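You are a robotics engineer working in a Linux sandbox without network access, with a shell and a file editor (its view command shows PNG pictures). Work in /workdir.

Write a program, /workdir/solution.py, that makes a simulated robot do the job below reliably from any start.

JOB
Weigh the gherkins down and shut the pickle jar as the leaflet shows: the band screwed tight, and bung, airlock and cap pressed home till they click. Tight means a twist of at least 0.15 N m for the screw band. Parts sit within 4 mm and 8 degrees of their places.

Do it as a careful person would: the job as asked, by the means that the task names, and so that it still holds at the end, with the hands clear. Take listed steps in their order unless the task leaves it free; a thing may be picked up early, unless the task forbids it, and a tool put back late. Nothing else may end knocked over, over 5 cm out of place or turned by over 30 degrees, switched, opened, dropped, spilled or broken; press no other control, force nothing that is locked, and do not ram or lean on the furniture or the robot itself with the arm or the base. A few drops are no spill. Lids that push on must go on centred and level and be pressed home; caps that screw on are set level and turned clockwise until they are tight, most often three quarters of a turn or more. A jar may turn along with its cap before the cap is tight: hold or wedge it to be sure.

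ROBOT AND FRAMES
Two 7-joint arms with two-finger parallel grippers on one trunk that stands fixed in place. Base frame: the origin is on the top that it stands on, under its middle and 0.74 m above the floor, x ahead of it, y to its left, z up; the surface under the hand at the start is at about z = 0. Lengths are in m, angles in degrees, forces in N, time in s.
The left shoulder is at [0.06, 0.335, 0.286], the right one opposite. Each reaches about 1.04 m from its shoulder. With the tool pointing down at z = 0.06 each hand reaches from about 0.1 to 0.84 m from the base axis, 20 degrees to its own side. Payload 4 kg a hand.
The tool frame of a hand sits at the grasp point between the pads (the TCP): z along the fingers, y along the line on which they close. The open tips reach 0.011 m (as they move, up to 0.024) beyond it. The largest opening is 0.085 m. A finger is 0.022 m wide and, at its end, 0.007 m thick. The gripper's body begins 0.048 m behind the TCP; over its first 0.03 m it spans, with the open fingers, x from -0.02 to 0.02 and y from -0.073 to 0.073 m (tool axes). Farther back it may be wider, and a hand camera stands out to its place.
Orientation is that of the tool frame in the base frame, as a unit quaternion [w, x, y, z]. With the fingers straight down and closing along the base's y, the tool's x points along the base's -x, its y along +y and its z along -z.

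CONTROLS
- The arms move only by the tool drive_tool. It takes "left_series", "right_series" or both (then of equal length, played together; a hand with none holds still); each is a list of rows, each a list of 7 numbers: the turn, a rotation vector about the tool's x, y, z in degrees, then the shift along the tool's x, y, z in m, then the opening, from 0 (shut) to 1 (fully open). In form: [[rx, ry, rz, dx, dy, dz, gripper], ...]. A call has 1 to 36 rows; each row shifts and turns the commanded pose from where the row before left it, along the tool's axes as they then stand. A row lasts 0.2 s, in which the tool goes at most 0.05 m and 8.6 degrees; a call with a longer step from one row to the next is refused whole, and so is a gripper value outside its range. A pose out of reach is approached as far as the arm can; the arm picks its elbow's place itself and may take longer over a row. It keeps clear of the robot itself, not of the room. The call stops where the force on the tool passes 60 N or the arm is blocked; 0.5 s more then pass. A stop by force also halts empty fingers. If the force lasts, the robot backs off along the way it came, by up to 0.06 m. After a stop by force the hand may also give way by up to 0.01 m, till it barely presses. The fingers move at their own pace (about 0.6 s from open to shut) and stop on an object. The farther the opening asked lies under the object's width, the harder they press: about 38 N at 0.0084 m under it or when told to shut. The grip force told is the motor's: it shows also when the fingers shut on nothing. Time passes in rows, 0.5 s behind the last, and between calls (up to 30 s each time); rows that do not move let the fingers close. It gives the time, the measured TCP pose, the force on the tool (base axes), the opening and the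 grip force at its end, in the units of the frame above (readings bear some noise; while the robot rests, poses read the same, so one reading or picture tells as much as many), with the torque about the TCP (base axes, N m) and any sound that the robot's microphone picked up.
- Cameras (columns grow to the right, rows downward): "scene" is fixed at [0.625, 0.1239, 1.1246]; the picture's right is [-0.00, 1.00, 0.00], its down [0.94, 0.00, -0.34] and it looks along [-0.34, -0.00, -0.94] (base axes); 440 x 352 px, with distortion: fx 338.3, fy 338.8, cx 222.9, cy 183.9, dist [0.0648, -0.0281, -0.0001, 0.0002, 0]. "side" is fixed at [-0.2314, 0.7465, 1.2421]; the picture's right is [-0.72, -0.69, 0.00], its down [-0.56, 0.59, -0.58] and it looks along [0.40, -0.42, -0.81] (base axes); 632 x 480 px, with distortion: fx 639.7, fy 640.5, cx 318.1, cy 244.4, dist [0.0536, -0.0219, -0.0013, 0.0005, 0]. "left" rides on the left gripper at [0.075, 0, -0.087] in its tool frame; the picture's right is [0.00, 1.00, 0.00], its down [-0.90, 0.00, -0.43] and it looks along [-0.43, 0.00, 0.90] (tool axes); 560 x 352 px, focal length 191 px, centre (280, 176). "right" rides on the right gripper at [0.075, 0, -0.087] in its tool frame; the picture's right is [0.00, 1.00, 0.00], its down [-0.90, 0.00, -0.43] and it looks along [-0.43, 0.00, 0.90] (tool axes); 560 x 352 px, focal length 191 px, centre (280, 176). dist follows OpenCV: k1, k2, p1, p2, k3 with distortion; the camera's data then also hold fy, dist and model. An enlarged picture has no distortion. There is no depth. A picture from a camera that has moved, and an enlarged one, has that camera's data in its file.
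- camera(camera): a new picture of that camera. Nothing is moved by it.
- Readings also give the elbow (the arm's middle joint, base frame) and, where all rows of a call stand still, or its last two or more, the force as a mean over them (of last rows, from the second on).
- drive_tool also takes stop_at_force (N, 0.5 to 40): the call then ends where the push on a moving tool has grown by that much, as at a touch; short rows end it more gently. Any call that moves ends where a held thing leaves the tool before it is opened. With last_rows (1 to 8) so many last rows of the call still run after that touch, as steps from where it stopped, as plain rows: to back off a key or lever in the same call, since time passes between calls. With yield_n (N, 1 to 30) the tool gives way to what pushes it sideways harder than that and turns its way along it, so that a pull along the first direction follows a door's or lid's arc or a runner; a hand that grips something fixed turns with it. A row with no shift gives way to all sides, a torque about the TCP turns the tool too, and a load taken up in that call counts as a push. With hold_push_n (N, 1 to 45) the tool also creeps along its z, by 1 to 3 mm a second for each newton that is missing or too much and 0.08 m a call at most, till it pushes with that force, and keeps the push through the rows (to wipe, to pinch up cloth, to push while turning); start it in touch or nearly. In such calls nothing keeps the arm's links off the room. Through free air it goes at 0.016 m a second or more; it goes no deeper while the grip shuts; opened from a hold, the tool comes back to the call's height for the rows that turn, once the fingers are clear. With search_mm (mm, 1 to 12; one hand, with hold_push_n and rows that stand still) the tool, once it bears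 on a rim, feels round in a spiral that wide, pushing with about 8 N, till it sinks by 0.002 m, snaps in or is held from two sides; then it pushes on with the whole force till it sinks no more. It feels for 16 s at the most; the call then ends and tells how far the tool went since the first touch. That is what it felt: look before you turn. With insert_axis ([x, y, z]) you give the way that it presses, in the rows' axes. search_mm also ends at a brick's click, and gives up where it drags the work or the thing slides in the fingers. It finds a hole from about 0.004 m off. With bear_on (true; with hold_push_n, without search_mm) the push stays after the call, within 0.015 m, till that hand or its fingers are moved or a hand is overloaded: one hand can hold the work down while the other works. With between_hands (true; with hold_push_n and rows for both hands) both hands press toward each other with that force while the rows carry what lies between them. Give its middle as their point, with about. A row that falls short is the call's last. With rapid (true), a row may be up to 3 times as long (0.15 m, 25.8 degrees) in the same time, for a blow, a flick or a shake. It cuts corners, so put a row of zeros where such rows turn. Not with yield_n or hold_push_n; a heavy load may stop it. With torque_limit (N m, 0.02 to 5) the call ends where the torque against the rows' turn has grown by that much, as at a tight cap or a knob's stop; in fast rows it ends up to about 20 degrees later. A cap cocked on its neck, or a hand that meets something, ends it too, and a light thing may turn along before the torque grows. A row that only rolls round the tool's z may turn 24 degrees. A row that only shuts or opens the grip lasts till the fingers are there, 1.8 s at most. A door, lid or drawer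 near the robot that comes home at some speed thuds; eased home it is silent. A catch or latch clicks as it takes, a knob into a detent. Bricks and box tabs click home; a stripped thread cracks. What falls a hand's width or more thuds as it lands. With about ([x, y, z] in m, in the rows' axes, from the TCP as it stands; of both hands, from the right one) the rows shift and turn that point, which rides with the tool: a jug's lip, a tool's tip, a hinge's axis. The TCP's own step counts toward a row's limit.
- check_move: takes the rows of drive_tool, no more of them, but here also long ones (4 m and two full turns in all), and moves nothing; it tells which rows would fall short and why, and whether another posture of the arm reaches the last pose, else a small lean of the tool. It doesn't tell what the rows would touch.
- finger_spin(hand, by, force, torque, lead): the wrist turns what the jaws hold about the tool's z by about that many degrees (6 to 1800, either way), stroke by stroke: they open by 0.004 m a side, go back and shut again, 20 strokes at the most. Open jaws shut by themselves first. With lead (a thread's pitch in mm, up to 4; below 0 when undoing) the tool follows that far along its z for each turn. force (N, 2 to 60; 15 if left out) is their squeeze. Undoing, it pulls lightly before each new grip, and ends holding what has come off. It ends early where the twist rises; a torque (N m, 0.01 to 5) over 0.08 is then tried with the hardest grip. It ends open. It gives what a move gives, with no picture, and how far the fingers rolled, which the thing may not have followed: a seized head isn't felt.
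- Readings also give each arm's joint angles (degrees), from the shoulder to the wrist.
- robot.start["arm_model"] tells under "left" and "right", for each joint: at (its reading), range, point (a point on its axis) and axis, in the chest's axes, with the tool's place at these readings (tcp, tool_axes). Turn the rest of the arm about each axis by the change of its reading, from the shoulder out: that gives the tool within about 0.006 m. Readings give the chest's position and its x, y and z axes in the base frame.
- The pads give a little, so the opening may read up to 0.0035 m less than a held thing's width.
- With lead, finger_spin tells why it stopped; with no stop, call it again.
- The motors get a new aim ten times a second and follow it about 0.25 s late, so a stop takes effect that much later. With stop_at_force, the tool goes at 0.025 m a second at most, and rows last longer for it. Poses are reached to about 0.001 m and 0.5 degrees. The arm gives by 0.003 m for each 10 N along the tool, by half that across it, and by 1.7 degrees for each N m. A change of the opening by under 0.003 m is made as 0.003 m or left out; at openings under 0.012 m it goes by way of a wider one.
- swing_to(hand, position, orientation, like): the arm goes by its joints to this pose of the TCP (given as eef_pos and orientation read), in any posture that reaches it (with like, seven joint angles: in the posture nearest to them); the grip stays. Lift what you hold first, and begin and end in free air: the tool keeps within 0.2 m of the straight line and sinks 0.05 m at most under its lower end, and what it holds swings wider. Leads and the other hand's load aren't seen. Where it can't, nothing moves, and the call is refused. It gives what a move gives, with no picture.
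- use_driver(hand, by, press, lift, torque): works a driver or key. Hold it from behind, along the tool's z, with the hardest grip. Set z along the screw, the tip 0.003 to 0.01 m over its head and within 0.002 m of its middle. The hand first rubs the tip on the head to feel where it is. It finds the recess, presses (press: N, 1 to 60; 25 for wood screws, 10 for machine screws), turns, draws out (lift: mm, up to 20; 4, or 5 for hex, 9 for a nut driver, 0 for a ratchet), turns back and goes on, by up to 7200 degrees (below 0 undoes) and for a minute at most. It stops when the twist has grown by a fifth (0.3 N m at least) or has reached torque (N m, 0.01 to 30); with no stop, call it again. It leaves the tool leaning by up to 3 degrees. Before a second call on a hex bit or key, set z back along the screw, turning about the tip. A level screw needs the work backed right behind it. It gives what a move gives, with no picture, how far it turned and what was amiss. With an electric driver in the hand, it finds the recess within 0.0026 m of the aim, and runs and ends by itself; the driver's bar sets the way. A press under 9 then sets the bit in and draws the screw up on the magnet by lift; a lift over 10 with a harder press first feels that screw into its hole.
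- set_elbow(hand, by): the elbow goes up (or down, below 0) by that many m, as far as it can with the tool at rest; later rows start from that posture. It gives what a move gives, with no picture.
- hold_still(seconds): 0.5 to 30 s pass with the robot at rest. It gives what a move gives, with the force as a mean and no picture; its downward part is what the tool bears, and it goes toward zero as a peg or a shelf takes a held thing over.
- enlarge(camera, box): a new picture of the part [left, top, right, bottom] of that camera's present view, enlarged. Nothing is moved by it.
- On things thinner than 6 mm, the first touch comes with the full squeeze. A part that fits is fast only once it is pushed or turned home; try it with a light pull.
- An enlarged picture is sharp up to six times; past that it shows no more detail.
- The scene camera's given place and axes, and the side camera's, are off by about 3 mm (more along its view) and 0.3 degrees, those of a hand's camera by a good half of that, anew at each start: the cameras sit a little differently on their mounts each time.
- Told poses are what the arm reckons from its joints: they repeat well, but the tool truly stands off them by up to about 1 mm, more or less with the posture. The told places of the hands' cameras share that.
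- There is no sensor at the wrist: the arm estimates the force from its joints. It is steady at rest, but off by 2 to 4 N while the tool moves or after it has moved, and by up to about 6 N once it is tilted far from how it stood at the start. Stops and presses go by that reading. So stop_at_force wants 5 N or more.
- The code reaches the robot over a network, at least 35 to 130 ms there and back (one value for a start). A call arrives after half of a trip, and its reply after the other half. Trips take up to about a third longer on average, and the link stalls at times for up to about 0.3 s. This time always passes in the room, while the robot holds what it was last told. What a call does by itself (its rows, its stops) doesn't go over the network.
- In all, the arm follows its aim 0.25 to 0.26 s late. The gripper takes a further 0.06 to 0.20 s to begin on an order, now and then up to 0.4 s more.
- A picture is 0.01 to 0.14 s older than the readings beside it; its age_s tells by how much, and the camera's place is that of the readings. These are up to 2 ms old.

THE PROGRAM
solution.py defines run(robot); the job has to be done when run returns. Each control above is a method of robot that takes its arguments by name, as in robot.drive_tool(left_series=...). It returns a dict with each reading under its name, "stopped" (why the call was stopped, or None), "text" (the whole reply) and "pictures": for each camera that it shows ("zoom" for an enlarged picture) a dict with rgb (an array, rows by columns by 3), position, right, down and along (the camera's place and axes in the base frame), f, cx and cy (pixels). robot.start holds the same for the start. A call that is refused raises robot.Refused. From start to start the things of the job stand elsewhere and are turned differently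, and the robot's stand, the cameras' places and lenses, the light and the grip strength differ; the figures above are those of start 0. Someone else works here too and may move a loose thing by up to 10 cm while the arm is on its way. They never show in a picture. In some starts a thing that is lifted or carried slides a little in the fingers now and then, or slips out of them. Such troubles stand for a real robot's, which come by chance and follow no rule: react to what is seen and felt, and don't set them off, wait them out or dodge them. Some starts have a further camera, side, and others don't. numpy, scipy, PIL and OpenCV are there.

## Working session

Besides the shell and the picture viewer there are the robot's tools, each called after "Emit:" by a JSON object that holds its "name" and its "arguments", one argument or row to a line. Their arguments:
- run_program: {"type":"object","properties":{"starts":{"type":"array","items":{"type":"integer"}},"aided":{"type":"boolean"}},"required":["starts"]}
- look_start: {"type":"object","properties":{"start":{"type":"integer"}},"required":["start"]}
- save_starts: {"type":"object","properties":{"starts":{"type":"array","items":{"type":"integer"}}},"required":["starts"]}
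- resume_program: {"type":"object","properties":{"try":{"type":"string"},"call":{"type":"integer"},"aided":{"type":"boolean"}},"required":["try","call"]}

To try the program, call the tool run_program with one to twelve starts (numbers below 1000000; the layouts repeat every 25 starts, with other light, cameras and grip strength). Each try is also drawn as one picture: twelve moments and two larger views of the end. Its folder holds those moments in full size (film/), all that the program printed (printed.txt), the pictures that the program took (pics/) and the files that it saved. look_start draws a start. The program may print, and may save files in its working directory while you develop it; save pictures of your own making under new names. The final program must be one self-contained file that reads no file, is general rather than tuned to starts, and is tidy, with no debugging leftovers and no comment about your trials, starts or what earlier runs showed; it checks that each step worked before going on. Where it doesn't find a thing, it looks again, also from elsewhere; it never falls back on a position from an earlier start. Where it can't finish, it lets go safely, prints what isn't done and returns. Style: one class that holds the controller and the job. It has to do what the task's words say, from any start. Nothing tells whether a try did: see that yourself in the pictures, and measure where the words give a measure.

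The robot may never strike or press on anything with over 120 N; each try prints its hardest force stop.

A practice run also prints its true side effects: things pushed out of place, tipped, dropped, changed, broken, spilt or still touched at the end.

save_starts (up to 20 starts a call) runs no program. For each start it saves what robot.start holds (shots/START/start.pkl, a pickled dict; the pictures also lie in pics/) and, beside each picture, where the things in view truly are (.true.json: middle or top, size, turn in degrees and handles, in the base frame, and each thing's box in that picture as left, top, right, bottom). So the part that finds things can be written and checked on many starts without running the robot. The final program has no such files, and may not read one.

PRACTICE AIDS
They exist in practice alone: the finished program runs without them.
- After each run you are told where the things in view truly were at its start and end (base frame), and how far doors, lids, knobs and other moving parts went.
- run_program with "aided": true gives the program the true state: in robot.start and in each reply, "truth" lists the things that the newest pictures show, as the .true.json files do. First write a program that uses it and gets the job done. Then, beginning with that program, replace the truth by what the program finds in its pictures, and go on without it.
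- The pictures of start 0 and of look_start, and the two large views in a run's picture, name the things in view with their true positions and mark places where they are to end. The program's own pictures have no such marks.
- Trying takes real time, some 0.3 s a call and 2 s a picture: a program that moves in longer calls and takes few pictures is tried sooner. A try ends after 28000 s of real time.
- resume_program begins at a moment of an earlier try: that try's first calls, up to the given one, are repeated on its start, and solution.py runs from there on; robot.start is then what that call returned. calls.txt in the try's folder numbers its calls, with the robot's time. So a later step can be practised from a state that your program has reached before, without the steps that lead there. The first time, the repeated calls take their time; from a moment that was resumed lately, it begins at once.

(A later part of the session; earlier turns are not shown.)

```bash
cd /workdir && ls && wc -l src/* dev/* && cat dev/build.sh && cat src/e_job.py
```

```text
dev
pics
runs
shots
solution.py
src
start0
tmp
   179 src/a_geom.py
    78 src/b_mesh.py
   154 src/c_parts.py
   282 src/d_vision.py
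   741 src/e_job.py
    58 dev/b_old.py
    58 dev/b_parts_old.py
    77 dev/ba.py
   113 dev/base.py
     3 dev/build.sh
    75 dev/meas.py
    28 dev/off.py
    19 dev/p1.py
    22 dev/p2.py
    21 dev/p3.py
    18 dev/p4.py
    25 dev/p5.py
   163 dev/proto.py
     2 dev/quiet.py
    38 dev/sv.py
     1 dev/t0.py
    74 dev/wrap.py
  2229 total
#!/bin/bash
cd /workdir; cat src/[a-e]_*.py > solution.py; [ "$1" = dev ] && cat dev/wrap.py >> solution.py; python3 -c "
import ast;ast.parse(open('solution.py').read())"; wc -l solution.py


# ---------------------------------------------------------------- the job

class PickleJarJob:
    """Finds the parts with the hand cameras and fits them to the jar one by one, checking each."""

    def __init__(self, robot):
        self.robot = robot
        self.readings = dict(robot.start)
        self.opening = dict.fromkeys(HANDS, FULL_OPENING)
        self.camera_error = dict.fromkeys(HANDS, np.eye(4))
        self.clicks = 0
        self.loose = {}      # poses of the things on the table
        self.built = {}      # poses of the jar and of the parts on it
        self.held = None     # hand, name and pose in the tool frame of the part being carried
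        self.done = []
        self.gherkins = 0.0

    # ------------------------------------------------------------ moving

    def call(self, control, **arguments):
        reply = getattr(self.robot, control)(**arguments)
        self.readings.update(reply)
        heard = [row for row in reply["text"].splitlines() if row.startswith("heard")]
        self.clicks += sum(row.count("snap") + row.count("click") for row in heard)
        return reply

    def tool(self, hand):
        pose = shift(*self.readings[hand + "_eef_pos"])
        pose[:3, :3] = Rotation.from_quat(np.roll(self.readings[hand + "_orientation"], -1)).as_matrix()
        return pose

    def joints(self, hand):
        return np.array(self.readings[hand + "_joint angles"]) * JOINT_SIGNS[hand]

    def force(self, hand):
        return np.array(self.readings[hand + "_wrist_force"])

    def drive(self, hand, steps, **options):
        """Runs steps, each a shift and a rotation vector in the tool's axes; tells whether all of them ran."""
        rows = [[*np.roll(step, 3).tolist(), min(self.opening[hand] / FULL_OPENING, 1.0)] for step in steps]
        return not any(self.call("drive_tool", **{hand + "_series": rows[first:first + 36]}, **options)["stopped"]
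                       for first in range(0, len(rows), 36))

    def move(self, hand, goal, pace=0.02, **options):
        poses = [self.tool(hand), *line(self.tool(hand), goal, pace)]
        return self.drive(hand, [between(a, b) for a, b in zip(poses, poses[1:])], **options)

    def grip(self, hand, opening):
        self.opening[hand] = float(opening)
        self.drive(hand, [np.zeros(6)])

    def settle(self, hand, goal):
        """Goes to a pose nearby and corrects what the arm has left over."""
        for _ in range(4):
            free = self.move(hand, goal, 0.004, stop_at_force=10)
            left = between(self.tool(hand), goal)
            if not free or (apart(self.tool(hand), goal) < 0.25 * MM and np.linalg.norm(left[3:]) < 0.4):
                break

    def feel(self, hand, goal, force=6):
        """Goes gently toward a pose until there or until something stays in the way; gives the way left."""
        left = np.inf
        for _ in range(6):
            before = left
            free = self.move(hand, goal, 0.002, stop_at_force=force)
            left = np.linalg.norm(between(self.tool(hand), goal)[:3])
            if free or before - left < 0.5 * MM:
                break
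        return left

    def swing(self, hand, joints, splits=2):
        tool = arm_frames(hand, joints)[2]
        turn = np.roll(Rotation.from_matrix(tool[:3, :3]).as_quat(), 1)
        try:
            reply = self.call("swing_to", hand=hand, position=tool[:3, 3].tolist(), orientation=turn.tolist(),
                              like=(joints * JOINT_SIGNS[hand]).tolist())
        except self.robot.Refused:
            if not splits:
                raise
            self.swing(hand, (self.joints(hand) + joints) / 2, splits - 1)
            self.swing(hand, joints, splits - 1)
            return
        if reply["stopped"]:
            raise RuntimeError(f"the {hand} arm was stopped on its way")

    # ------------------------------------------------------------ keeping clear

    def clearance(self, hand, opening=None, ignore=None, loaded=True, fingers=True):
        """A function that gives, for postures of an arm, the narrowest gap to anything around."""
        carried = hand_balls(self.opening[hand] if opening is None else opening)
        near_table = np.arange(len(carried)) < PAD_BALLS
        if not fingers:
            keep = carried[:, 2] < -0.025
            carried, near_table = carried[keep], near_table[keep]
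        if loaded and self.held and self.held.hand == hand:
            load = apply(self.held.pose, CLOUDS[kind_of(self.held.name)][::2])
            carried = np.vstack([carried, np.c_[load, np.full(len(load), 0.002)]])
            near_table = np.r_[near_table, np.ones(len(load), bool)]
        things = {**self.loose, **self.built}
        points = np.vstack([[0, 0, -1]] + [apply(pose, CLOUDS[kind_of(name)])
                                           for name, pose in things.items() if name != ignore])
        tree = cKDTree(points)
        other, other_radii = arm_balls(OTHER[hand], self.joints(OTHER[hand]), hand_balls(FULL_OPENING)[PAD_BALLS - 1:])
        walls = []
        if "leaflet" in things:
            facing = heading(things["leaflet"][:, 1])
            normals = rot(2, [facing, 90 * round(facing / 90)])[:, :3, 0]
            walls += [(normal, normal @ things["leaflet"][:3, 3] + 0.125) for normal in normals]
            walls += [(normal, max(least, (points @ normal).max() + 0.04))
                      for normal, least in zip(np.array([[1, 0, 0], [0, 1, 0], [0, -1, 0]]), (1.0, 0.6, 0.6))]

        def gaps(joints):
            centres, radii = arm_balls(hand, joints, carried)
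            x, y, z = np.moveaxis(centres, -1, 0)

            def column(axis, radius, top):
                beside, above = np.hypot(x - axis[0], y - axis[1]) - radius, z - top
                return np.hypot(np.maximum(beside, 0), np.maximum(above, 0))

            on_hand = np.arange(len(radii)) < len(carried)
            gap = np.min([
                z + 0.012 * np.r_[near_table, np.zeros(len(radii) - len(carried))],
                tree.query(centres, distance_upper_bound=0.12)[0] - 0.001,
                column((0, 0), 0.056, 0.11), column((np.minimum(0.025 - 0.25 * z, 0), 0), 0.035, 2.0),
                column(SHOULDER[OTHER[hand]], 0.07, 0.36), np.where(on_hand, column(SHOULDER[hand], 0.05, 0.34), 1),
                (np.linalg.norm(centres[:, :, None] - other[0], axis=3) - other_radii).min(2) - 0.03,
                *(limit - centres @ normal for normal, limit in walls)], 0)
            return (gap - radii).min(1)

        return gaps

    def route(self, hand, goal):
        """Postures that lead to a goal posture with room to spare; a list of one with a straight way if that is free."""
        gaps = self.clearance(hand)
        nodes = [self.joints(hand), goal, *detours(hand, self.joints(hand)), *detours(hand, goal)]
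        ends = arm_frames(hand, nodes[:2])[2][:, :3, 3]
        end_gaps = gaps(np.array(nodes[:2]))

        def passable(joints):
            distance = np.linalg.norm(arm_frames(hand, joints)[2][:, None, :3, 3] - ends, axis=2)
            return (gaps(joints) >= np.minimum((end_gaps - 0.002 + 0.12 * distance).min(1), 0.03)).all()

        def span(a, b):
            return np.abs((nodes[a] - nodes[b]) * [1, 1, 1, 1, 0.5, 0.5, 0.2]).max()

        queue, reached = [(0.0, 0.0, [0])], set()
        while queue:
            _, length, way = heapq.heappop(queue)
            if way[-1] in reached:
                continue
            if len(way) > 1:
                leg = np.linspace(nodes[way[-2]], nodes[way[-1]], int(span(*way[-2:]) / 1.2) + 3)
                if not passable(leg):
                    continue
            if way[-1] == 1:
                return [nodes[node] for node in way[1:]]
            reached.add(way[-1])
            for node in set(range(len(nodes))) - reached:
                longer = length + span(way[-1], node) + 15
                heapq.heappush(queue, (longer + span(node, 1) + 15 * (node != 1), longer, way + [node]))
        return None

    def reach(self, hand, joints):
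        """Takes an arm to a posture by a free route; tells whether there was one."""
        way = self.route(hand, joints)
        for posture in way or []:
            self.swing(hand, posture)
        return way is not None

    def park(self, hand):
        if np.abs(self.joints(hand) - PARKED)[:6].max() > 3:
            wrist = np.clip(self.joints(hand)[6], -90, 90)
            if not self.reach(hand, np.r_[PARKED[:6], wrist]):
                raise RuntimeError(f"the {hand} arm has no free way back")

    def travel(self, hand, goal):
        """Parks the other arm and takes the tool to a pose; tells whether there was a free route."""
        self.park(OTHER[hand])
        return self.reach(hand, arm_joints(hand, goal))

    def easiest(self, hand, tools, costs=0.0, gap=0.004, **options):
        """Indices of the sequences of tool poses that an arm can follow clear of things, and their costs, best first."""
        costs = costs + strain(hand, tools).max(1) + 0.01 * np.abs(
            arm_joints(hand, tools[:, 0]) - self.joints(hand)).max(1)
        joints = arm_joints(hand, tools)
        costs[np.abs(np.diff(joints, axis=1)).max((1, 2), initial=0) > 60] = np.inf
        able = np.flatnonzero(costs < np.inf)
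        if len(able):
            gaps = self.clearance(hand, **options)(joints[able].reshape(-1, 7)).reshape(len(able), -1).min(1)
            costs[able] += 400 * np.maximum(gap + 0.012 - gaps, 0)
            able = able[gaps > gap]
        able = able[np.argsort(costs[able])]
        return able, costs[able]

    # ------------------------------------------------------------ looking

    def own_model(self, hand):
        """What may hide things from a hand's camera: the robot itself."""
        model = POST + hand_model(self.tool(hand), self.readings[hand + "_opening"])
        return model + [link for side in HANDS for link in arm_model(side, self.joints(side))]

    def load_model(self, hand):
        if not self.held or self.held.hand != hand:
            return []
        return [(SHAPES[kind_of(self.held.name)], self.tool(hand) @ self.held.pose)]

    def enlarge(self, hand, box):
        picture = self.call("enlarge", camera=hand, box=[int(round(edge)) for edge in box])["pictures"]["zoom"]
        return make_view(picture, self.camera_error[hand])

    def hand_camera(self, hand):
        return SimpleNamespace(pose=self.tool(hand) @ CAMERA_MOUNT, lens=HAND_LENS, size=HAND_PICTURE)

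    def zoom(self, hand, points, margin):
        """A still, enlarged view of some points and a margin around them, without the robot."""
        self.call("hold_still", seconds=0.5)
        pixels = project(self.hand_camera(hand), points[:, None] + margin * np.r_[np.eye(3), -np.eye(3)])
        whole = np.array(HAND_PICTURE)
        low, high = np.clip(pixels.min((0, 1)), 0, whole), np.clip(pixels.max((0, 1)), 0, whole)
        half = whole * np.clip(((high - low) / whole).max(), 0.17, 1) / 2
        middle = np.clip((low + high) / 2, half, whole - half)
        return without(self.enlarge(hand, [*(middle - half), *(middle + half)]), self.own_model(hand), 1)

    def wide_views(self, hand):
        self.call("hold_still", seconds=0.5)
        return [without(self.enlarge(hand, box), self.own_model(hand), 1)
                for box in ([0, 8, 300, 197], [260, 8, 560, 197])]

    def calibrate(self, hand):
        """Finds how a camera sits on its mount from the open pads; tells whether they were seen well."""
        self.camera_error[hand] = np.eye(4)
        view = self.enlarge(hand, [172, 172, 388, 308])
        motion, support = fit([view], [(OPEN_PADS, self.tool(hand))], view.pose, (2, 2, 2, 0.08, 0.08, 0.08))
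        if support > 0.6:
            self.camera_error[hand] = np.linalg.inv(motion @ view.pose) @ view.pose
        return support > 0.6

    def survey_views(self, stations, calibrating=False):
        views = []
        for hand in HANDS:
            uncalibrated = calibrating
            for x, y, z, forward in stations:
                camera = shift(x, y * np.sign(SHOULDER[hand][1]), z) @ rot(1, -forward) @ rot(2, 180) @ TOOL_DOWN
                if self.travel(hand, camera @ shift(*-CAMERA_MOUNT[:3, 3])):
                    if uncalibrated:
                        self.call("hold_still", seconds=0.5)
                        uncalibrated = not self.calibrate(hand)
                    views += self.wide_views(hand)
        return views

    def look_at(self, hand, target, radius, tools, distances, slant_cost=0.15):
        """Takes a camera, turned as in one of these tool poses, to where it sees a level circle best."""
        camera = self.hand_camera(hand)
        hiding = hand_model(self.tool(hand), self.readings[hand + "_opening"]) + self.load_model(hand)
        clear = cv2.erode(1 - cover(camera, hiding), np.ones((9, 9)), borderValue=0)
        aims = np.array([(u, v, 1) for u in range(130, 431, 30) for v in range(40, 221, 20)])
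        aims = aims @ np.linalg.inv(HAND_LENS).T
        aims = (np.multiply.outer(distances, aims / np.linalg.norm(aims, axis=1, keepdims=True))).reshape(-1, 3)
        poses, costs = [], []
        for tool in tools:
            axes = (tool @ CAMERA_MOUNT)[:3, :3]
            seen = (aims[:, None] + (circle(target, radius) - target[:3, 3]) @ axes) @ HAND_LENS.T
            share = sample(clear, seen[..., :2] / np.maximum(seen[..., 2:], 0.01)).mean(1)
            rays = aims @ axes.T
            lengths = np.linalg.norm(rays, axis=1)
            cost = 40 * (1 - share) + slant_cost * np.degrees(np.arccos(-rays[:, 2] / lengths)) + 60 * lengths
            for best in np.argsort(cost)[:max(300 // len(tools), 6)]:
                pose = tool.copy()
                pose[:3, 3] = target[:3, 3] - rays[best] - tool[:3, :3] @ CAMERA_MOUNT[:3, 3]
                poses.append(pose)
                costs.append(cost[best])
        self.park(OTHER[hand])
        order, _ = self.easiest(hand, np.array(poses)[:, None], np.array(costs), gap=0.015)
        return any(self.travel(hand, poses[index]) for index in order[:5])

    def known_model(self, *but):
        return [(BODIES[kind_of(name)], pose) for name, pose in {**self.loose, **self.built}.items() if name not in but]

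    def candidates(self, views, name, middle=(0.5, 0.0), half=(0.56, 0.64), pitch=0.002):
< truncated lines 317-486 >
... or (plans and cost > min(plans)[0]):
                break
            _, costs = self.seat_choices(hand, name, np.linalg.inv(grasps.tool[grasp]), grasps.width[grasp])
            plans += [(cost + costs[0], hand, grasp)] if len(costs) else []
        return min(plans, default=None)

    def pick(self, name):
        """Takes a loose part after a close look; tells whether the grasp lets it be fitted."""
        grasps, wrong, seen, barred = GRASPS[kind_of(name)], [], False, []
        for _ in range(12):
            if name not in self.loose:
                self.search(name, wrong)
            choices = [choice for choice in self.grasp_choices(name, self.loose[name]) if choice[1:] not in barred]
            if not choices:
                raise RuntimeError(f"the {name} cannot be reached")
            plan = self.plan(name, choices)
            _, hand, grasp = plan or choices[0]
            goal = self.loose[name] @ grasps.tool[grasp]
            offset = between(self.tool(hand), goal @ shift(z=-STAND_OFF))
            near = seen and np.linalg.norm(offset[:3]) < 0.04 and np.linalg.norm(offset[3:]) < 35
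            self.grip(hand, grasps.width[grasp] + 0.014 if near else FULL_OPENING)
            if not self.travel(hand, goal @ shift(z=-STAND_OFF)):
                barred.append((hand, grasp))
            elif not near:
                seen = self.measure(hand, name)
                if not seen:
                    wrong.append(self.loose[name])
                    self.search(name, wrong)
            elif self.take(hand, name, goal, grasps.width[grasp]):
                return plan is not None
            else:
                seen = False
        raise RuntimeError(f"the {name} could not be picked up")

    def close_on(self, hand, goal, width, squeeze=0.02):
        """Goes down to a grasp and shuts the fingers; backs out and says so unless they hold what was meant."""
        self.move(hand, goal @ shift(z=-0.03), stop_at_force=8)
        if self.feel(hand, goal) < 0.0025:
            self.grip(hand, max(width - squeeze, 0))
            if -0.0045 < self.readings[hand + "_opening"] - width < 0.003:
                return True
            self.grip(hand, width + 0.014)
        self.move(hand, goal @ shift(z=-STAND_OFF))
        return False

    def take(self, hand, name, goal, width):
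        if not self.close_on(hand, goal, width, 0.003 if name == "bung" else 0.02):
            return False
        lay = self.loose.pop(name)
        self.held = SimpleNamespace(hand=hand, name=name, width=width, pose=np.linalg.inv(self.tool(hand)) @ lay)
        self.move(hand, shift(z=0.03) @ self.tool(hand), 0.01)
        if self.measure_hold():
            return True
        self.feel(hand, goal)
        self.let_go(0.014)
        self.loose[name] = lay
        return False

    def let_go(self, room):
        """Opens the hand a little and backs it out; gives the pose in which the part was left."""
        hand, kind = self.held.hand, kind_of(self.held.name)
        pose = self.tool(hand) @ self.held.pose
        self.grip(hand, self.held.width + (0.02 if kind == "cup" else room))
        self.held = None
        away = self.tool(hand) @ shift(z=-0.05) if kind == "cup" else shift(z=0.05) @ self.tool(hand)
        self.move(hand, away, 0.01)
        return pose

    def put_aside(self, for_regrasp):
        """Lays the part on a free spot of the table; for a regrasp, on one from which it can be fitted."""
        hand, name, kind = self.held.hand, self.held.name, kind_of(self.held.name)
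        spots = np.vstack([circle(shift(*self.built["jar"][:2, 3]), radius) for radius in (0.17, 0.21, 0.25, 0.29)])
        others = cKDTree(np.vstack([apply(pose, CLOUDS[kind_of(other)])[:, :2]
                                    for other, pose in {**self.loose, **self.built}.items()]))
        room = others.query(spots[:, :2])[0] - RADII[kind]
        poses = np.array([shift(*place) @ spin @ RESTS[kind][0][0] for place in spots for spin in spins(12)])
        costs = np.repeat(np.where((room > 0.005) & (spots[:, 0] > 0.14), 300 * np.maximum(0.04 - room, 0), np.inf), 12)
        tools = poses @ np.linalg.inv(self.held.pose)
        order, _ = self.easiest(hand, np.stack([tools, shift(z=0.05) @ tools], 1), costs, gap=0.001,
                                opening=self.held.width + 0.014)
        plans = [self.plan(name, self.grasp_choices(name, poses[index])) if for_regrasp else (0,)
                 for index in order[:80:4]]
        for _, index in sorted((plan[0], index) for plan, index in zip(plans, order[::4]) if plan):
            if self.travel(hand, shift(z=0.05) @ tools[index]):
                if self.measure_hold():
                    self.feel(hand, shift(z=-0.002) @ poses[index] @ np.linalg.inv(self.held.pose))
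                self.let_go(0.014)
                self.loose[name] = poses[index]
                return
        raise RuntimeError(f"there is no free place for the {name}")

    # ------------------------------------------------------------ fitting

    def lower(self, name):
        """Sets the held part into its seat; tells whether it is still in the hand and has gone in."""
        hand, seat = self.held.hand, SEATS[kind_of(name)]
        for aside in ((0, 0), (0, 0), (1, 0), (-0.5, 0.9), (-0.5, -0.9)):
            order, _ = self.seat_choices(hand, name, self.held.pose, self.held.width)
            if not len(order):
                return False

            def tool_at(height):
                offset = shift(aside[0] * MM, aside[1] * MM, height - seat.home)
                return offset @ self.seats(name)[order[0]] @ np.linalg.inv(self.held.pose)

            self.sight_jar(hand, tool_at(seat.entry))
            if not self.travel(hand, tool_at(seat.entry + 0.025)) or not self.measure_hold():
                return False
            self.move(hand, tool_at(seat.entry + 0.012), stop_at_force=10)
            self.settle(hand, tool_at(seat.entry + 0.005))
            self.feel(hand, tool_at(seat.home - 0.002))
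            if (self.tool(hand) @ self.held.pose)[2, 3] < seat.landed:
                return True
            self.move(hand, tool_at(seat.entry + 0.025), 0.01)
            if not self.measure_hold():
                return False
        return False

    def inspect(self, hand, name, expected):
        """Looks at a part that was left on the jar; gives its pose, or None if it is not there."""
        kind = kind_of(name)
        self.grip(hand, FULL_OPENING)
        centre = shift(*expected[:2, 3], max(expected[2, 3], 0.172))
        tools = [self.tool(hand)] if lean(self.tool(hand)) > 145 else spins(12) @ TOOL_DOWN
        for distances in ((0.16, 0.19, 0.22), (0.26, 0.3)):
            if self.look_at(hand, centre, 0.066, tools, distances):
                view = self.zoom(hand, circle(centre, 0.066), 0.01)
                if kind not in ("lid", "band"):
                    self.sight(without(view, [(SHAPES[kind], expected)]), (1, 1, 0.5, 0, 0, 1 * ("band" in self.built)))
                pose, support = self.refine(view, kind, expected, (2, 2, 2, 2, 2, 3 * (kind in ("weight", "band"))))
                if support > LEAST_SUPPORT:
                    return pose
            tools = spins(12) @ TOOL_DOWN
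        return None

    def sits(self, name, pose):
        """Whether a part in this pose is level and as deep and as central in its seat as it has to be."""
        seat = SEATS[kind_of(name)]
        seats = self.seats(name)
        nearest = seats[np.argmax(seats[:, :, 0] @ pose[:, 0])]
        turned = abs(wrap(heading(pose[:, 0]) - heading(nearest[:, 0]))) if kind_of(name) == "weight" else 0
        return apart(pose, nearest) < 0.003 and lean(pose) < 4 and turned < 5 and pose[2, 3] < seat.home + 0.003

    def press(self, hand, name):
        """Presses a push fit home with the finger tips; tells whether it clicked."""
        face, opening = PUSH_FITS[name]
        top = shift(*self.built[SEATS[name].on][:2, 3], SEATS[name].home + face)
        tools = top @ spins() @ TOOL_DOWN @ shift(z=-tip_reach(opening))
        order, _ = self.easiest(hand, np.stack([shift(z=0.02) @ tools, tools], 1), opening=opening, fingers=False)
        self.grip(hand, opening)
        if not len(order) or not self.travel(hand, shift(z=0.025) @ tools[order[0]]):
            return False
        goal, clicks = tools[order[0]], self.clicks
        self.settle(hand, shift(z=0.012) @ goal)
        self.feel(hand, shift(z=-0.002) @ goal)
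        for push in (22, 36):
            self.drive(hand, np.zeros((8, 6)), hold_push_n=push)
            if self.clicks > clicks:
                break
        for _ in range(2):
            self.move(hand, shift(z=0.03) @ goal, 0.01)
        return self.clicks > clicks

    def fit_part(self, name):
        """Picks a part up, sets it in its seat and checks it, starting over as often as makes sense."""
        kind = kind_of(name)
        for _ in range(7):
            if not self.pick(name):
                self.put_aside(for_regrasp=True)
                continue
            hand, clicks = self.held.hand, self.clicks
            if not self.lower(name):
                if self.measure_hold():
                    self.put_aside(for_regrasp=True)
                else:
                    self.loose[name] = shift(*self.let_go(0.014)[:2, 3])
                    self.search(name, [])
                continue
            left = self.let_go(0.005 if kind in ("weight", "seal", "float") else 0.012)
            expected = shift(*left[:2, 3], SEATS[kind].home) @ rot(2, heading(left[:, 0]))
            clicked = kind not in PUSH_FITS or self.press(hand, name) or self.clicks > clicks
            pose = self.inspect(hand, name, expected)
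            if pose is None:
                self.loose[name] = shift(*expected[:2, 3])
                self.search(name, [])
            elif clicked and self.sits(name, pose):
                self.built[name] = shift(*pose[:2, 3], SEATS[kind].home) @ rot(2, heading(pose[:, 0]))
                return
            else:
                self.loose[name] = pose
        raise RuntimeError(f"the {name} would not go into its place")

    def plan_stroke(self):
        """The hand, the grasp on a lug and the angle of the longest clockwise stroke of the band."""
        grasps = [spin @ pinch(shift(0.062, 0, 0.03) @ flip, 0.012, 0) for spin in spins(2) for flip in spins(2)]
        strokes = []
        for hand in HANDS:
            gaps = self.clearance(hand, opening=0.03, fingers=False)
            for grasp in grasps:
                tools = self.built["band"] @ rot(2, -np.arange(-10, 240, 10)) @ grasp
                joints = arm_joints(hand, tools)
                able = (joint_room(joints) > 3) & (gaps(joints) > 0.01)
                able &= joint_room(arm_joints(hand, shift(z=STAND_OFF) @ tools)) > 0
                able[1:] &= np.abs(np.diff(joints, axis=0)).max(1) < 60
                angle = 10 * np.argmin(np.r_[able, False]) - 20
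                moving = np.abs(self.joints(hand) - PARKED)[:6].max() > 3
                strokes.append((angle + 100 * moving * (angle > 60), angle, hand, grasp))
        return max(strokes, key=lambda stroke: stroke[0])[1:]

    def twist(self, hand, most):
        """Turns the held band clockwise along its thread; gives the angle and whether it became tight."""
        centre, start = self.built["band"][:3, 3], self.tool(hand)

        def wrench():
            arm = (self.tool(hand)[:3, 3] - centre) * [1, 1, 0]
            torque = np.cross(arm, self.force(hand))[2] + self.readings[hand + "_wrist_torque"][2]
            return self.force(hand) - idle, arm / np.linalg.norm(arm), torque

        idle = self.force(hand)
        torques, turned, high = [wrench()[2]], 0, 0
        while turned < most and high < 2:
            angle = 4 if high else 8
            step = between(start, shift(*centre) @ rot(2, -angle / 2) @ shift(*-centre)
                           @ shift(z=-BAND_LEAD * angle / 720) @ start)
            push, outward, _ = wrench()
            strained = np.array([push @ outward, push[2]])
            relief = (strained - np.clip(strained, -3, 3)) * [0.04, 0.08] * MM
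            step[:3] += self.tool(hand)[:3, :3].T @ (relief[0] * outward + [0, 0, relief[1]])
            free = self.drive(hand, [step, step])
            turned += angle
            torques.append(wrench()[2])
            high = high + 1 if not free or torques[-1] - min(np.median(torques), torques[0] + 0.25) > 0.4 else 0
        step = shift(*centre) @ rot(2, 1.5 * (high > 0)) @ shift(*-centre) @ self.tool(hand)
        self.move(hand, step)
        return heading(start[:, 1]) - heading(self.tool(hand)[:, 1]), high >= 2

    def tighten(self):
        """Screws the band down stroke by stroke until the twist rises, and checks that it has sunk."""
        for _ in range(14):
            most, hand, grasp = self.plan_stroke()
            if most < 20 or not self.travel(hand, shift(z=0.05) @ self.built["band"] @ grasp):
                break
            self.grip(hand, 0.026)
            if self.close_on(hand, self.built["band"] @ grasp, 0.012):
                angle, tight = self.twist(hand, most)
                self.built["band"] = self.built["band"] @ rot(2, -angle)
                self.grip(hand, 0.024)
                self.move(hand, shift(z=0.05) @ self.tool(hand), 0.01)
            else:
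                tight = False
            pose = self.inspect(hand, "band", self.built["band"])
            if pose is None:
                self.sight_jar(hand, self.tool(hand))
                continue
            self.built["band"] = shift(*pose[:3, 3]) @ rot(2, heading(pose[:, 0]))
            if tight and pose[2, 3] < BAND_DOWN and lean(pose) < 3:
                return
        raise RuntimeError("the band could not be screwed tight")

    # ------------------------------------------------------------ the whole job

    def work(self):
        for hand in HANDS:
            self.swing(hand, PARKED)
            self.grip(hand, FULL_OPENING)
        self.survey()
        for name in STEPS:
            self.fit_part(name)
            if name == "band":
                self.tighten()
            self.done.append(name)

    def clear_away(self):
        """Lays down what is still held and takes both hands out of the way."""
        if self.held:
            self.put_aside(for_regrasp=False)
        for hand in HANDS:
            self.park(hand)

    def run(self):
        for task in (self.work, self.clear_away):
            try:
                task()
            except (RuntimeError, self.robot.Refused) as trouble:
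                print("Stopped:", trouble)
        left = [name for name in STEPS if name not in self.done]
        print("Not done: " + ", ".join(left) if left else "The gherkins are weighed down and the jar is shut.")


def run(robot):
    PickleJarJob(robot).run()
```

```bash
cd /workdir && sed -n 310,492p src/e_job.py
```

```text
            raise RuntimeError(f"the {missing[0]} was not found")

    def search(self, name, wrong):
        """Looks for a lost part near its last place, then all over the table, leaving out places known to be wrong."""
        last = self.loose.pop(name, None)
        views = []
        for stations in (None, *SURVEYS):
            if stations:
                views += self.survey_views(stations)
            elif last is not None:
                views += self.views_around(last)
            for score, pose in self.candidates(views, name):
                if score > LEAST_SCORE[kind_of(name)] and all(apart(pose, place) > 0.015 for place in wrong):
                    self.loose[name] = pose
                    return
        raise RuntimeError(f"the {name} was not found")

    def views_around(self, pose):
        """Wide views of a place, from the hand that is nearest."""
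        tools = [spin @ rot(1, tilt) @ TOOL_DOWN for spin in spins(12) for tilt in (0, -20, -40)]
        for hand in sorted(HANDS, key=lambda side: np.linalg.norm(SHOULDER[side] - pose[:3, 3])):
            self.park(OTHER[hand])
            self.grip(hand, FULL_OPENING)
            if self.look_at(hand, shift(*pose[:3, 3]), 0.13, tools, (0.34, 0.42)):
                return self.wide_views(hand)
        return []

    def refine(self, view, kind, pose, doubt):
        """A thing's pose fitted to a view, and the share of its edges that were found."""
        view = heightened(view) if kind in ("jar", "cup") else view
        motion, support = fit([view], [(SHAPES[kind], pose)], shift(*apply(pose, MIDDLES[kind])), doubt)
        return motion @ pose, support

    def measure(self, hand, name):
        """Takes a close look at a loose part and corrects its pose; tells whether it is there."""
        kind, pose = kind_of(name), self.loose[name]
        middle = apply(pose, MIDDLES[kind])
        view = self.zoom(hand, apply(pose, SHAPES[kind].corners), 0.022)
        rests = (4, 4, 4, 5, 5, 0) if kind == "seal" else (4, 4, 0.5, 0.3, 0.3, 7 * (kind in ("weight", "band", "cup")))
        fits = [self.refine(view, kind, pose, rests)]
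        if fits[0][1] < 0.75:
            guesses = [guess for _, guess in self.candidates([view], name, middle, (0.1, 0.1), 0.001)[:2]]
            guesses += [shift(*middle) @ rot(2, 180) @ shift(*-middle) @ pose] * (kind == "cup")
            fits += [self.refine(view, kind, guess, rests) for guess in guesses]
        pose, support = max(fits, key=lambda result: result[1])
        if support > LEAST_SUPPORT:
            self.loose[name] = pose
        return support > LEAST_SUPPORT

    def measure_hold(self):
        """Checks that the part is still in the hand, and corrects for how it has slid."""
        hand, kind = self.held.hand, kind_of(self.held.name)
        view = self.zoom(hand, apply(self.tool(hand) @ self.held.pose, SHAPES[kind].corners), 0.01)
        view = heightened(view) if kind == "cup" else view
        tool = self.tool(hand)
        if self.readings[hand + "_opening"] < self.held.width - 0.006:
            return False
        fits = [fit([view], self.load_model(hand), tool @ shift(z=0.015), doubt)
                for doubt in ((1, 0.5, 0.4, 0.5, 0.6, 1), (5, 1.5, 5, 3, 8, 3))]
        motion, support = fits[int(fits[1][1] > fits[0][1] + 0.04)]
        if support > 0.3:
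            self.held.pose = np.linalg.inv(tool) @ motion @ tool @ self.held.pose
        return support > 0.3

    def landmarks(self):
        """The parts by which the jar's place is best seen now, and the circle that takes them in."""
        if "lid" in self.built:
            names = [name for name in ("band", "lid", "bung") if name in self.built]
        else:
            names = list(self.built)
        return names, shift(*self.built["jar"][:2, 3], 0.18 if "lid" in names else 0.172)

    def sight(self, view, doubt):
        """Corrects the place of the jar, with all that is on it; tells whether it was seen."""
        names, top = self.landmarks()
        model = [(SHAPES[kind_of(name)], self.built[name]) for name in names]
        motion, support = fit([heightened(view) if "jar" in names else view], model, top, doubt)
        if support > 0.45:
            motion[2, 3] = 0
            self.built = {name: motion @ pose for name, pose in self.built.items()}
        return support > 0.45

    def sight_jar(self, hand, tool):
        """Looks at the jar past the hand, turned as it will be there, and follows the jar if it has been moved."""
        for distances in ((0.17, 0.2, 0.24, 0.28), (0.3, 0.34), (0.22, 0.26), (0.36, 0.42)):
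            names, top = self.landmarks()
            if not self.look_at(hand, top, 0.06, [tool], distances):
                continue
            view = without(self.zoom(hand, circle(top, 0.066), 0.012), self.load_model(hand))
            if self.sight(view, (3, 3, 0.5, 0, 0, 3 * ("band" in names))):
                if len(self.built) == 1:
                    self.gherkins = gherkin_heading(view, self.built["jar"])
                return
            kind = next(name for name in ("band", "lid", "seal", "grid", "jar") if name in self.built)
            views = [without(view, self.load_model(hand)) for view in self.wide_views(hand)]
            score, pose = spot(views, kind, RESTS[kind][0], top[:2, 3], (0.2, 0.2), 0.002, self.built[kind][2, 3])[0]
            if score > LEAST_SCORE[kind]:
                turn = heading(pose[:, 0]) - heading(self.built[kind][:, 0]) if kind == "band" else 0
                motion = shift(*pose[:2, 3]) @ rot(2, wrap(turn, 180)) @ shift(*-self.built[kind][:2, 3])
                self.built = {name: motion @ pose for name, pose in self.built.items()}
        raise RuntimeError("the jar could not be made out")

    # ------------------------------------------------------------ taking and setting down

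    def seats(self, name):
        """The poses in which a part is home on the jar."""
        seat = SEATS[kind_of(name)]
        centre = shift(*self.built[seat.on][:2, 3], seat.home)
        if kind_of(name) != "weight":
            return centre @ spins()
        sides = centre @ rot(2, self.gherkins) @ spins(2) @ shift(x=0.001)
        taken = [pose for other, pose in self.built.items() if kind_of(other) == "weight"]
        return np.array([side for side in sides if all(side[:, 0] @ pose[:, 0] < 0 for pose in taken)])

    def seat_choices(self, hand, name, hold, width):
        """The seats that a hand can set a part in, with their costs, best first."""
        seat = SEATS[kind_of(name)]
        tools = self.seats(name) @ np.linalg.inv(hold)
        tools = np.stack([shift(z=up) @ tools for up in (0, seat.entry - seat.home + 0.03)], 1)
        costs = np.maximum(12 - joint_room(arm_joints(hand, tools)).min(1), 0) * 2
        return self.easiest(hand, tools, costs, opening=width + 0.01, loaded=False, fingers=False)

    def grasp_choices(self, name, pose):
        """The ways to take a part that lies in this pose, as (cost, hand, grasp), best first."""
        grasps = GRASPS[kind_of(name)]
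        tools = pose @ grasps.tool
        tools = np.stack([tools, tools @ shift(z=-0.025), tools @ shift(z=-STAND_OFF), shift(z=0.03) @ tools], 1)
        choices = []
        for hand in HANDS:
            for width in np.unique(grasps.width):
                costs = np.where(grasps.width == width, grasps.cost, np.inf)
                able, costs = self.easiest(hand, tools, costs, gap=0.001, opening=width + 0.014, ignore=name,
                                           fingers=pose[2, 3] < 0.1)
                choices += [(cost, hand, grasp) for grasp, cost in zip(able, costs)]
        return sorted(choices)

    def plan(self, name, choices):
        """Of these ways to take a part, the best that also lets it be fitted, as (cost, hand, grasp)."""
        grasps = GRASPS[kind_of(name)]
        plans = []
        for cost, hand, grasp in [choice for choice in choices if grasps.fits[choice[2]]][:60]:
            if len(plans) >= 12 or (plans and cost > min(plans)[0]):
                break
            _, costs = self.seat_choices(hand, name, np.linalg.inv(grasps.tool[grasp]), grasps.width[grasp])
            plans += [(cost + costs[0], hand, grasp)] if len(costs) else []
        return min(plans, default=None)

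    def pick(self, name):
        """Takes a loose part after a close look; tells whether the grasp lets it be fitted."""
        grasps, wrong, seen, barred = GRASPS[kind_of(name)], [], False, []
        for _ in range(12):
            if name not in self.loose:
                self.search(name, wrong)
            choices = [choice for choice in self.grasp_choices(name, self.loose[name]) if choice[1:] not in barred]
            if not choices:
                raise RuntimeError(f"the {name} cannot be reached")
            plan = self.plan(name, choices)
            _, hand, grasp = plan or choices[0]
            goal = self.loose[name] @ grasps.tool[grasp]
            offset = between(self.tool(hand), goal @ shift(z=-STAND_OFF))
            near = seen and np.linalg.norm(offset[:3]) < 0.04 and np.linalg.norm(offset[3:]) < 35
            self.grip(hand, grasps.width[grasp] + 0.014 if near else FULL_OPENING)
            if not self.travel(hand, goal @ shift(z=-STAND_OFF)):
                barred.append((hand, grasp))
            elif not near:
                seen = self.measure(hand, name)
                if not seen:
                    wrong.append(self.loose[name])
                    self.search(name, wrong)
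            elif self.take(hand, name, goal, grasps.width[grasp]):
                return plan is not None
            else:
                seen = False
        raise RuntimeError(f"the {name} could not be picked up")

    def close_on(self, hand, goal, width, squeeze=0.02):
        """Goes down to a grasp and shuts the fingers; backs out and says so unless they hold what was meant."""
        self.move(hand, goal @ shift(z=-0.03), stop_at_force=8)
        if self.feel(hand, goal) < 0.0025:
            self.grip(hand, max(width - squeeze, 0))
            if -0.0045 < self.readings[hand + "_opening"] - width < 0.003:
                return True
            self.grip(hand, width + 0.014)
```

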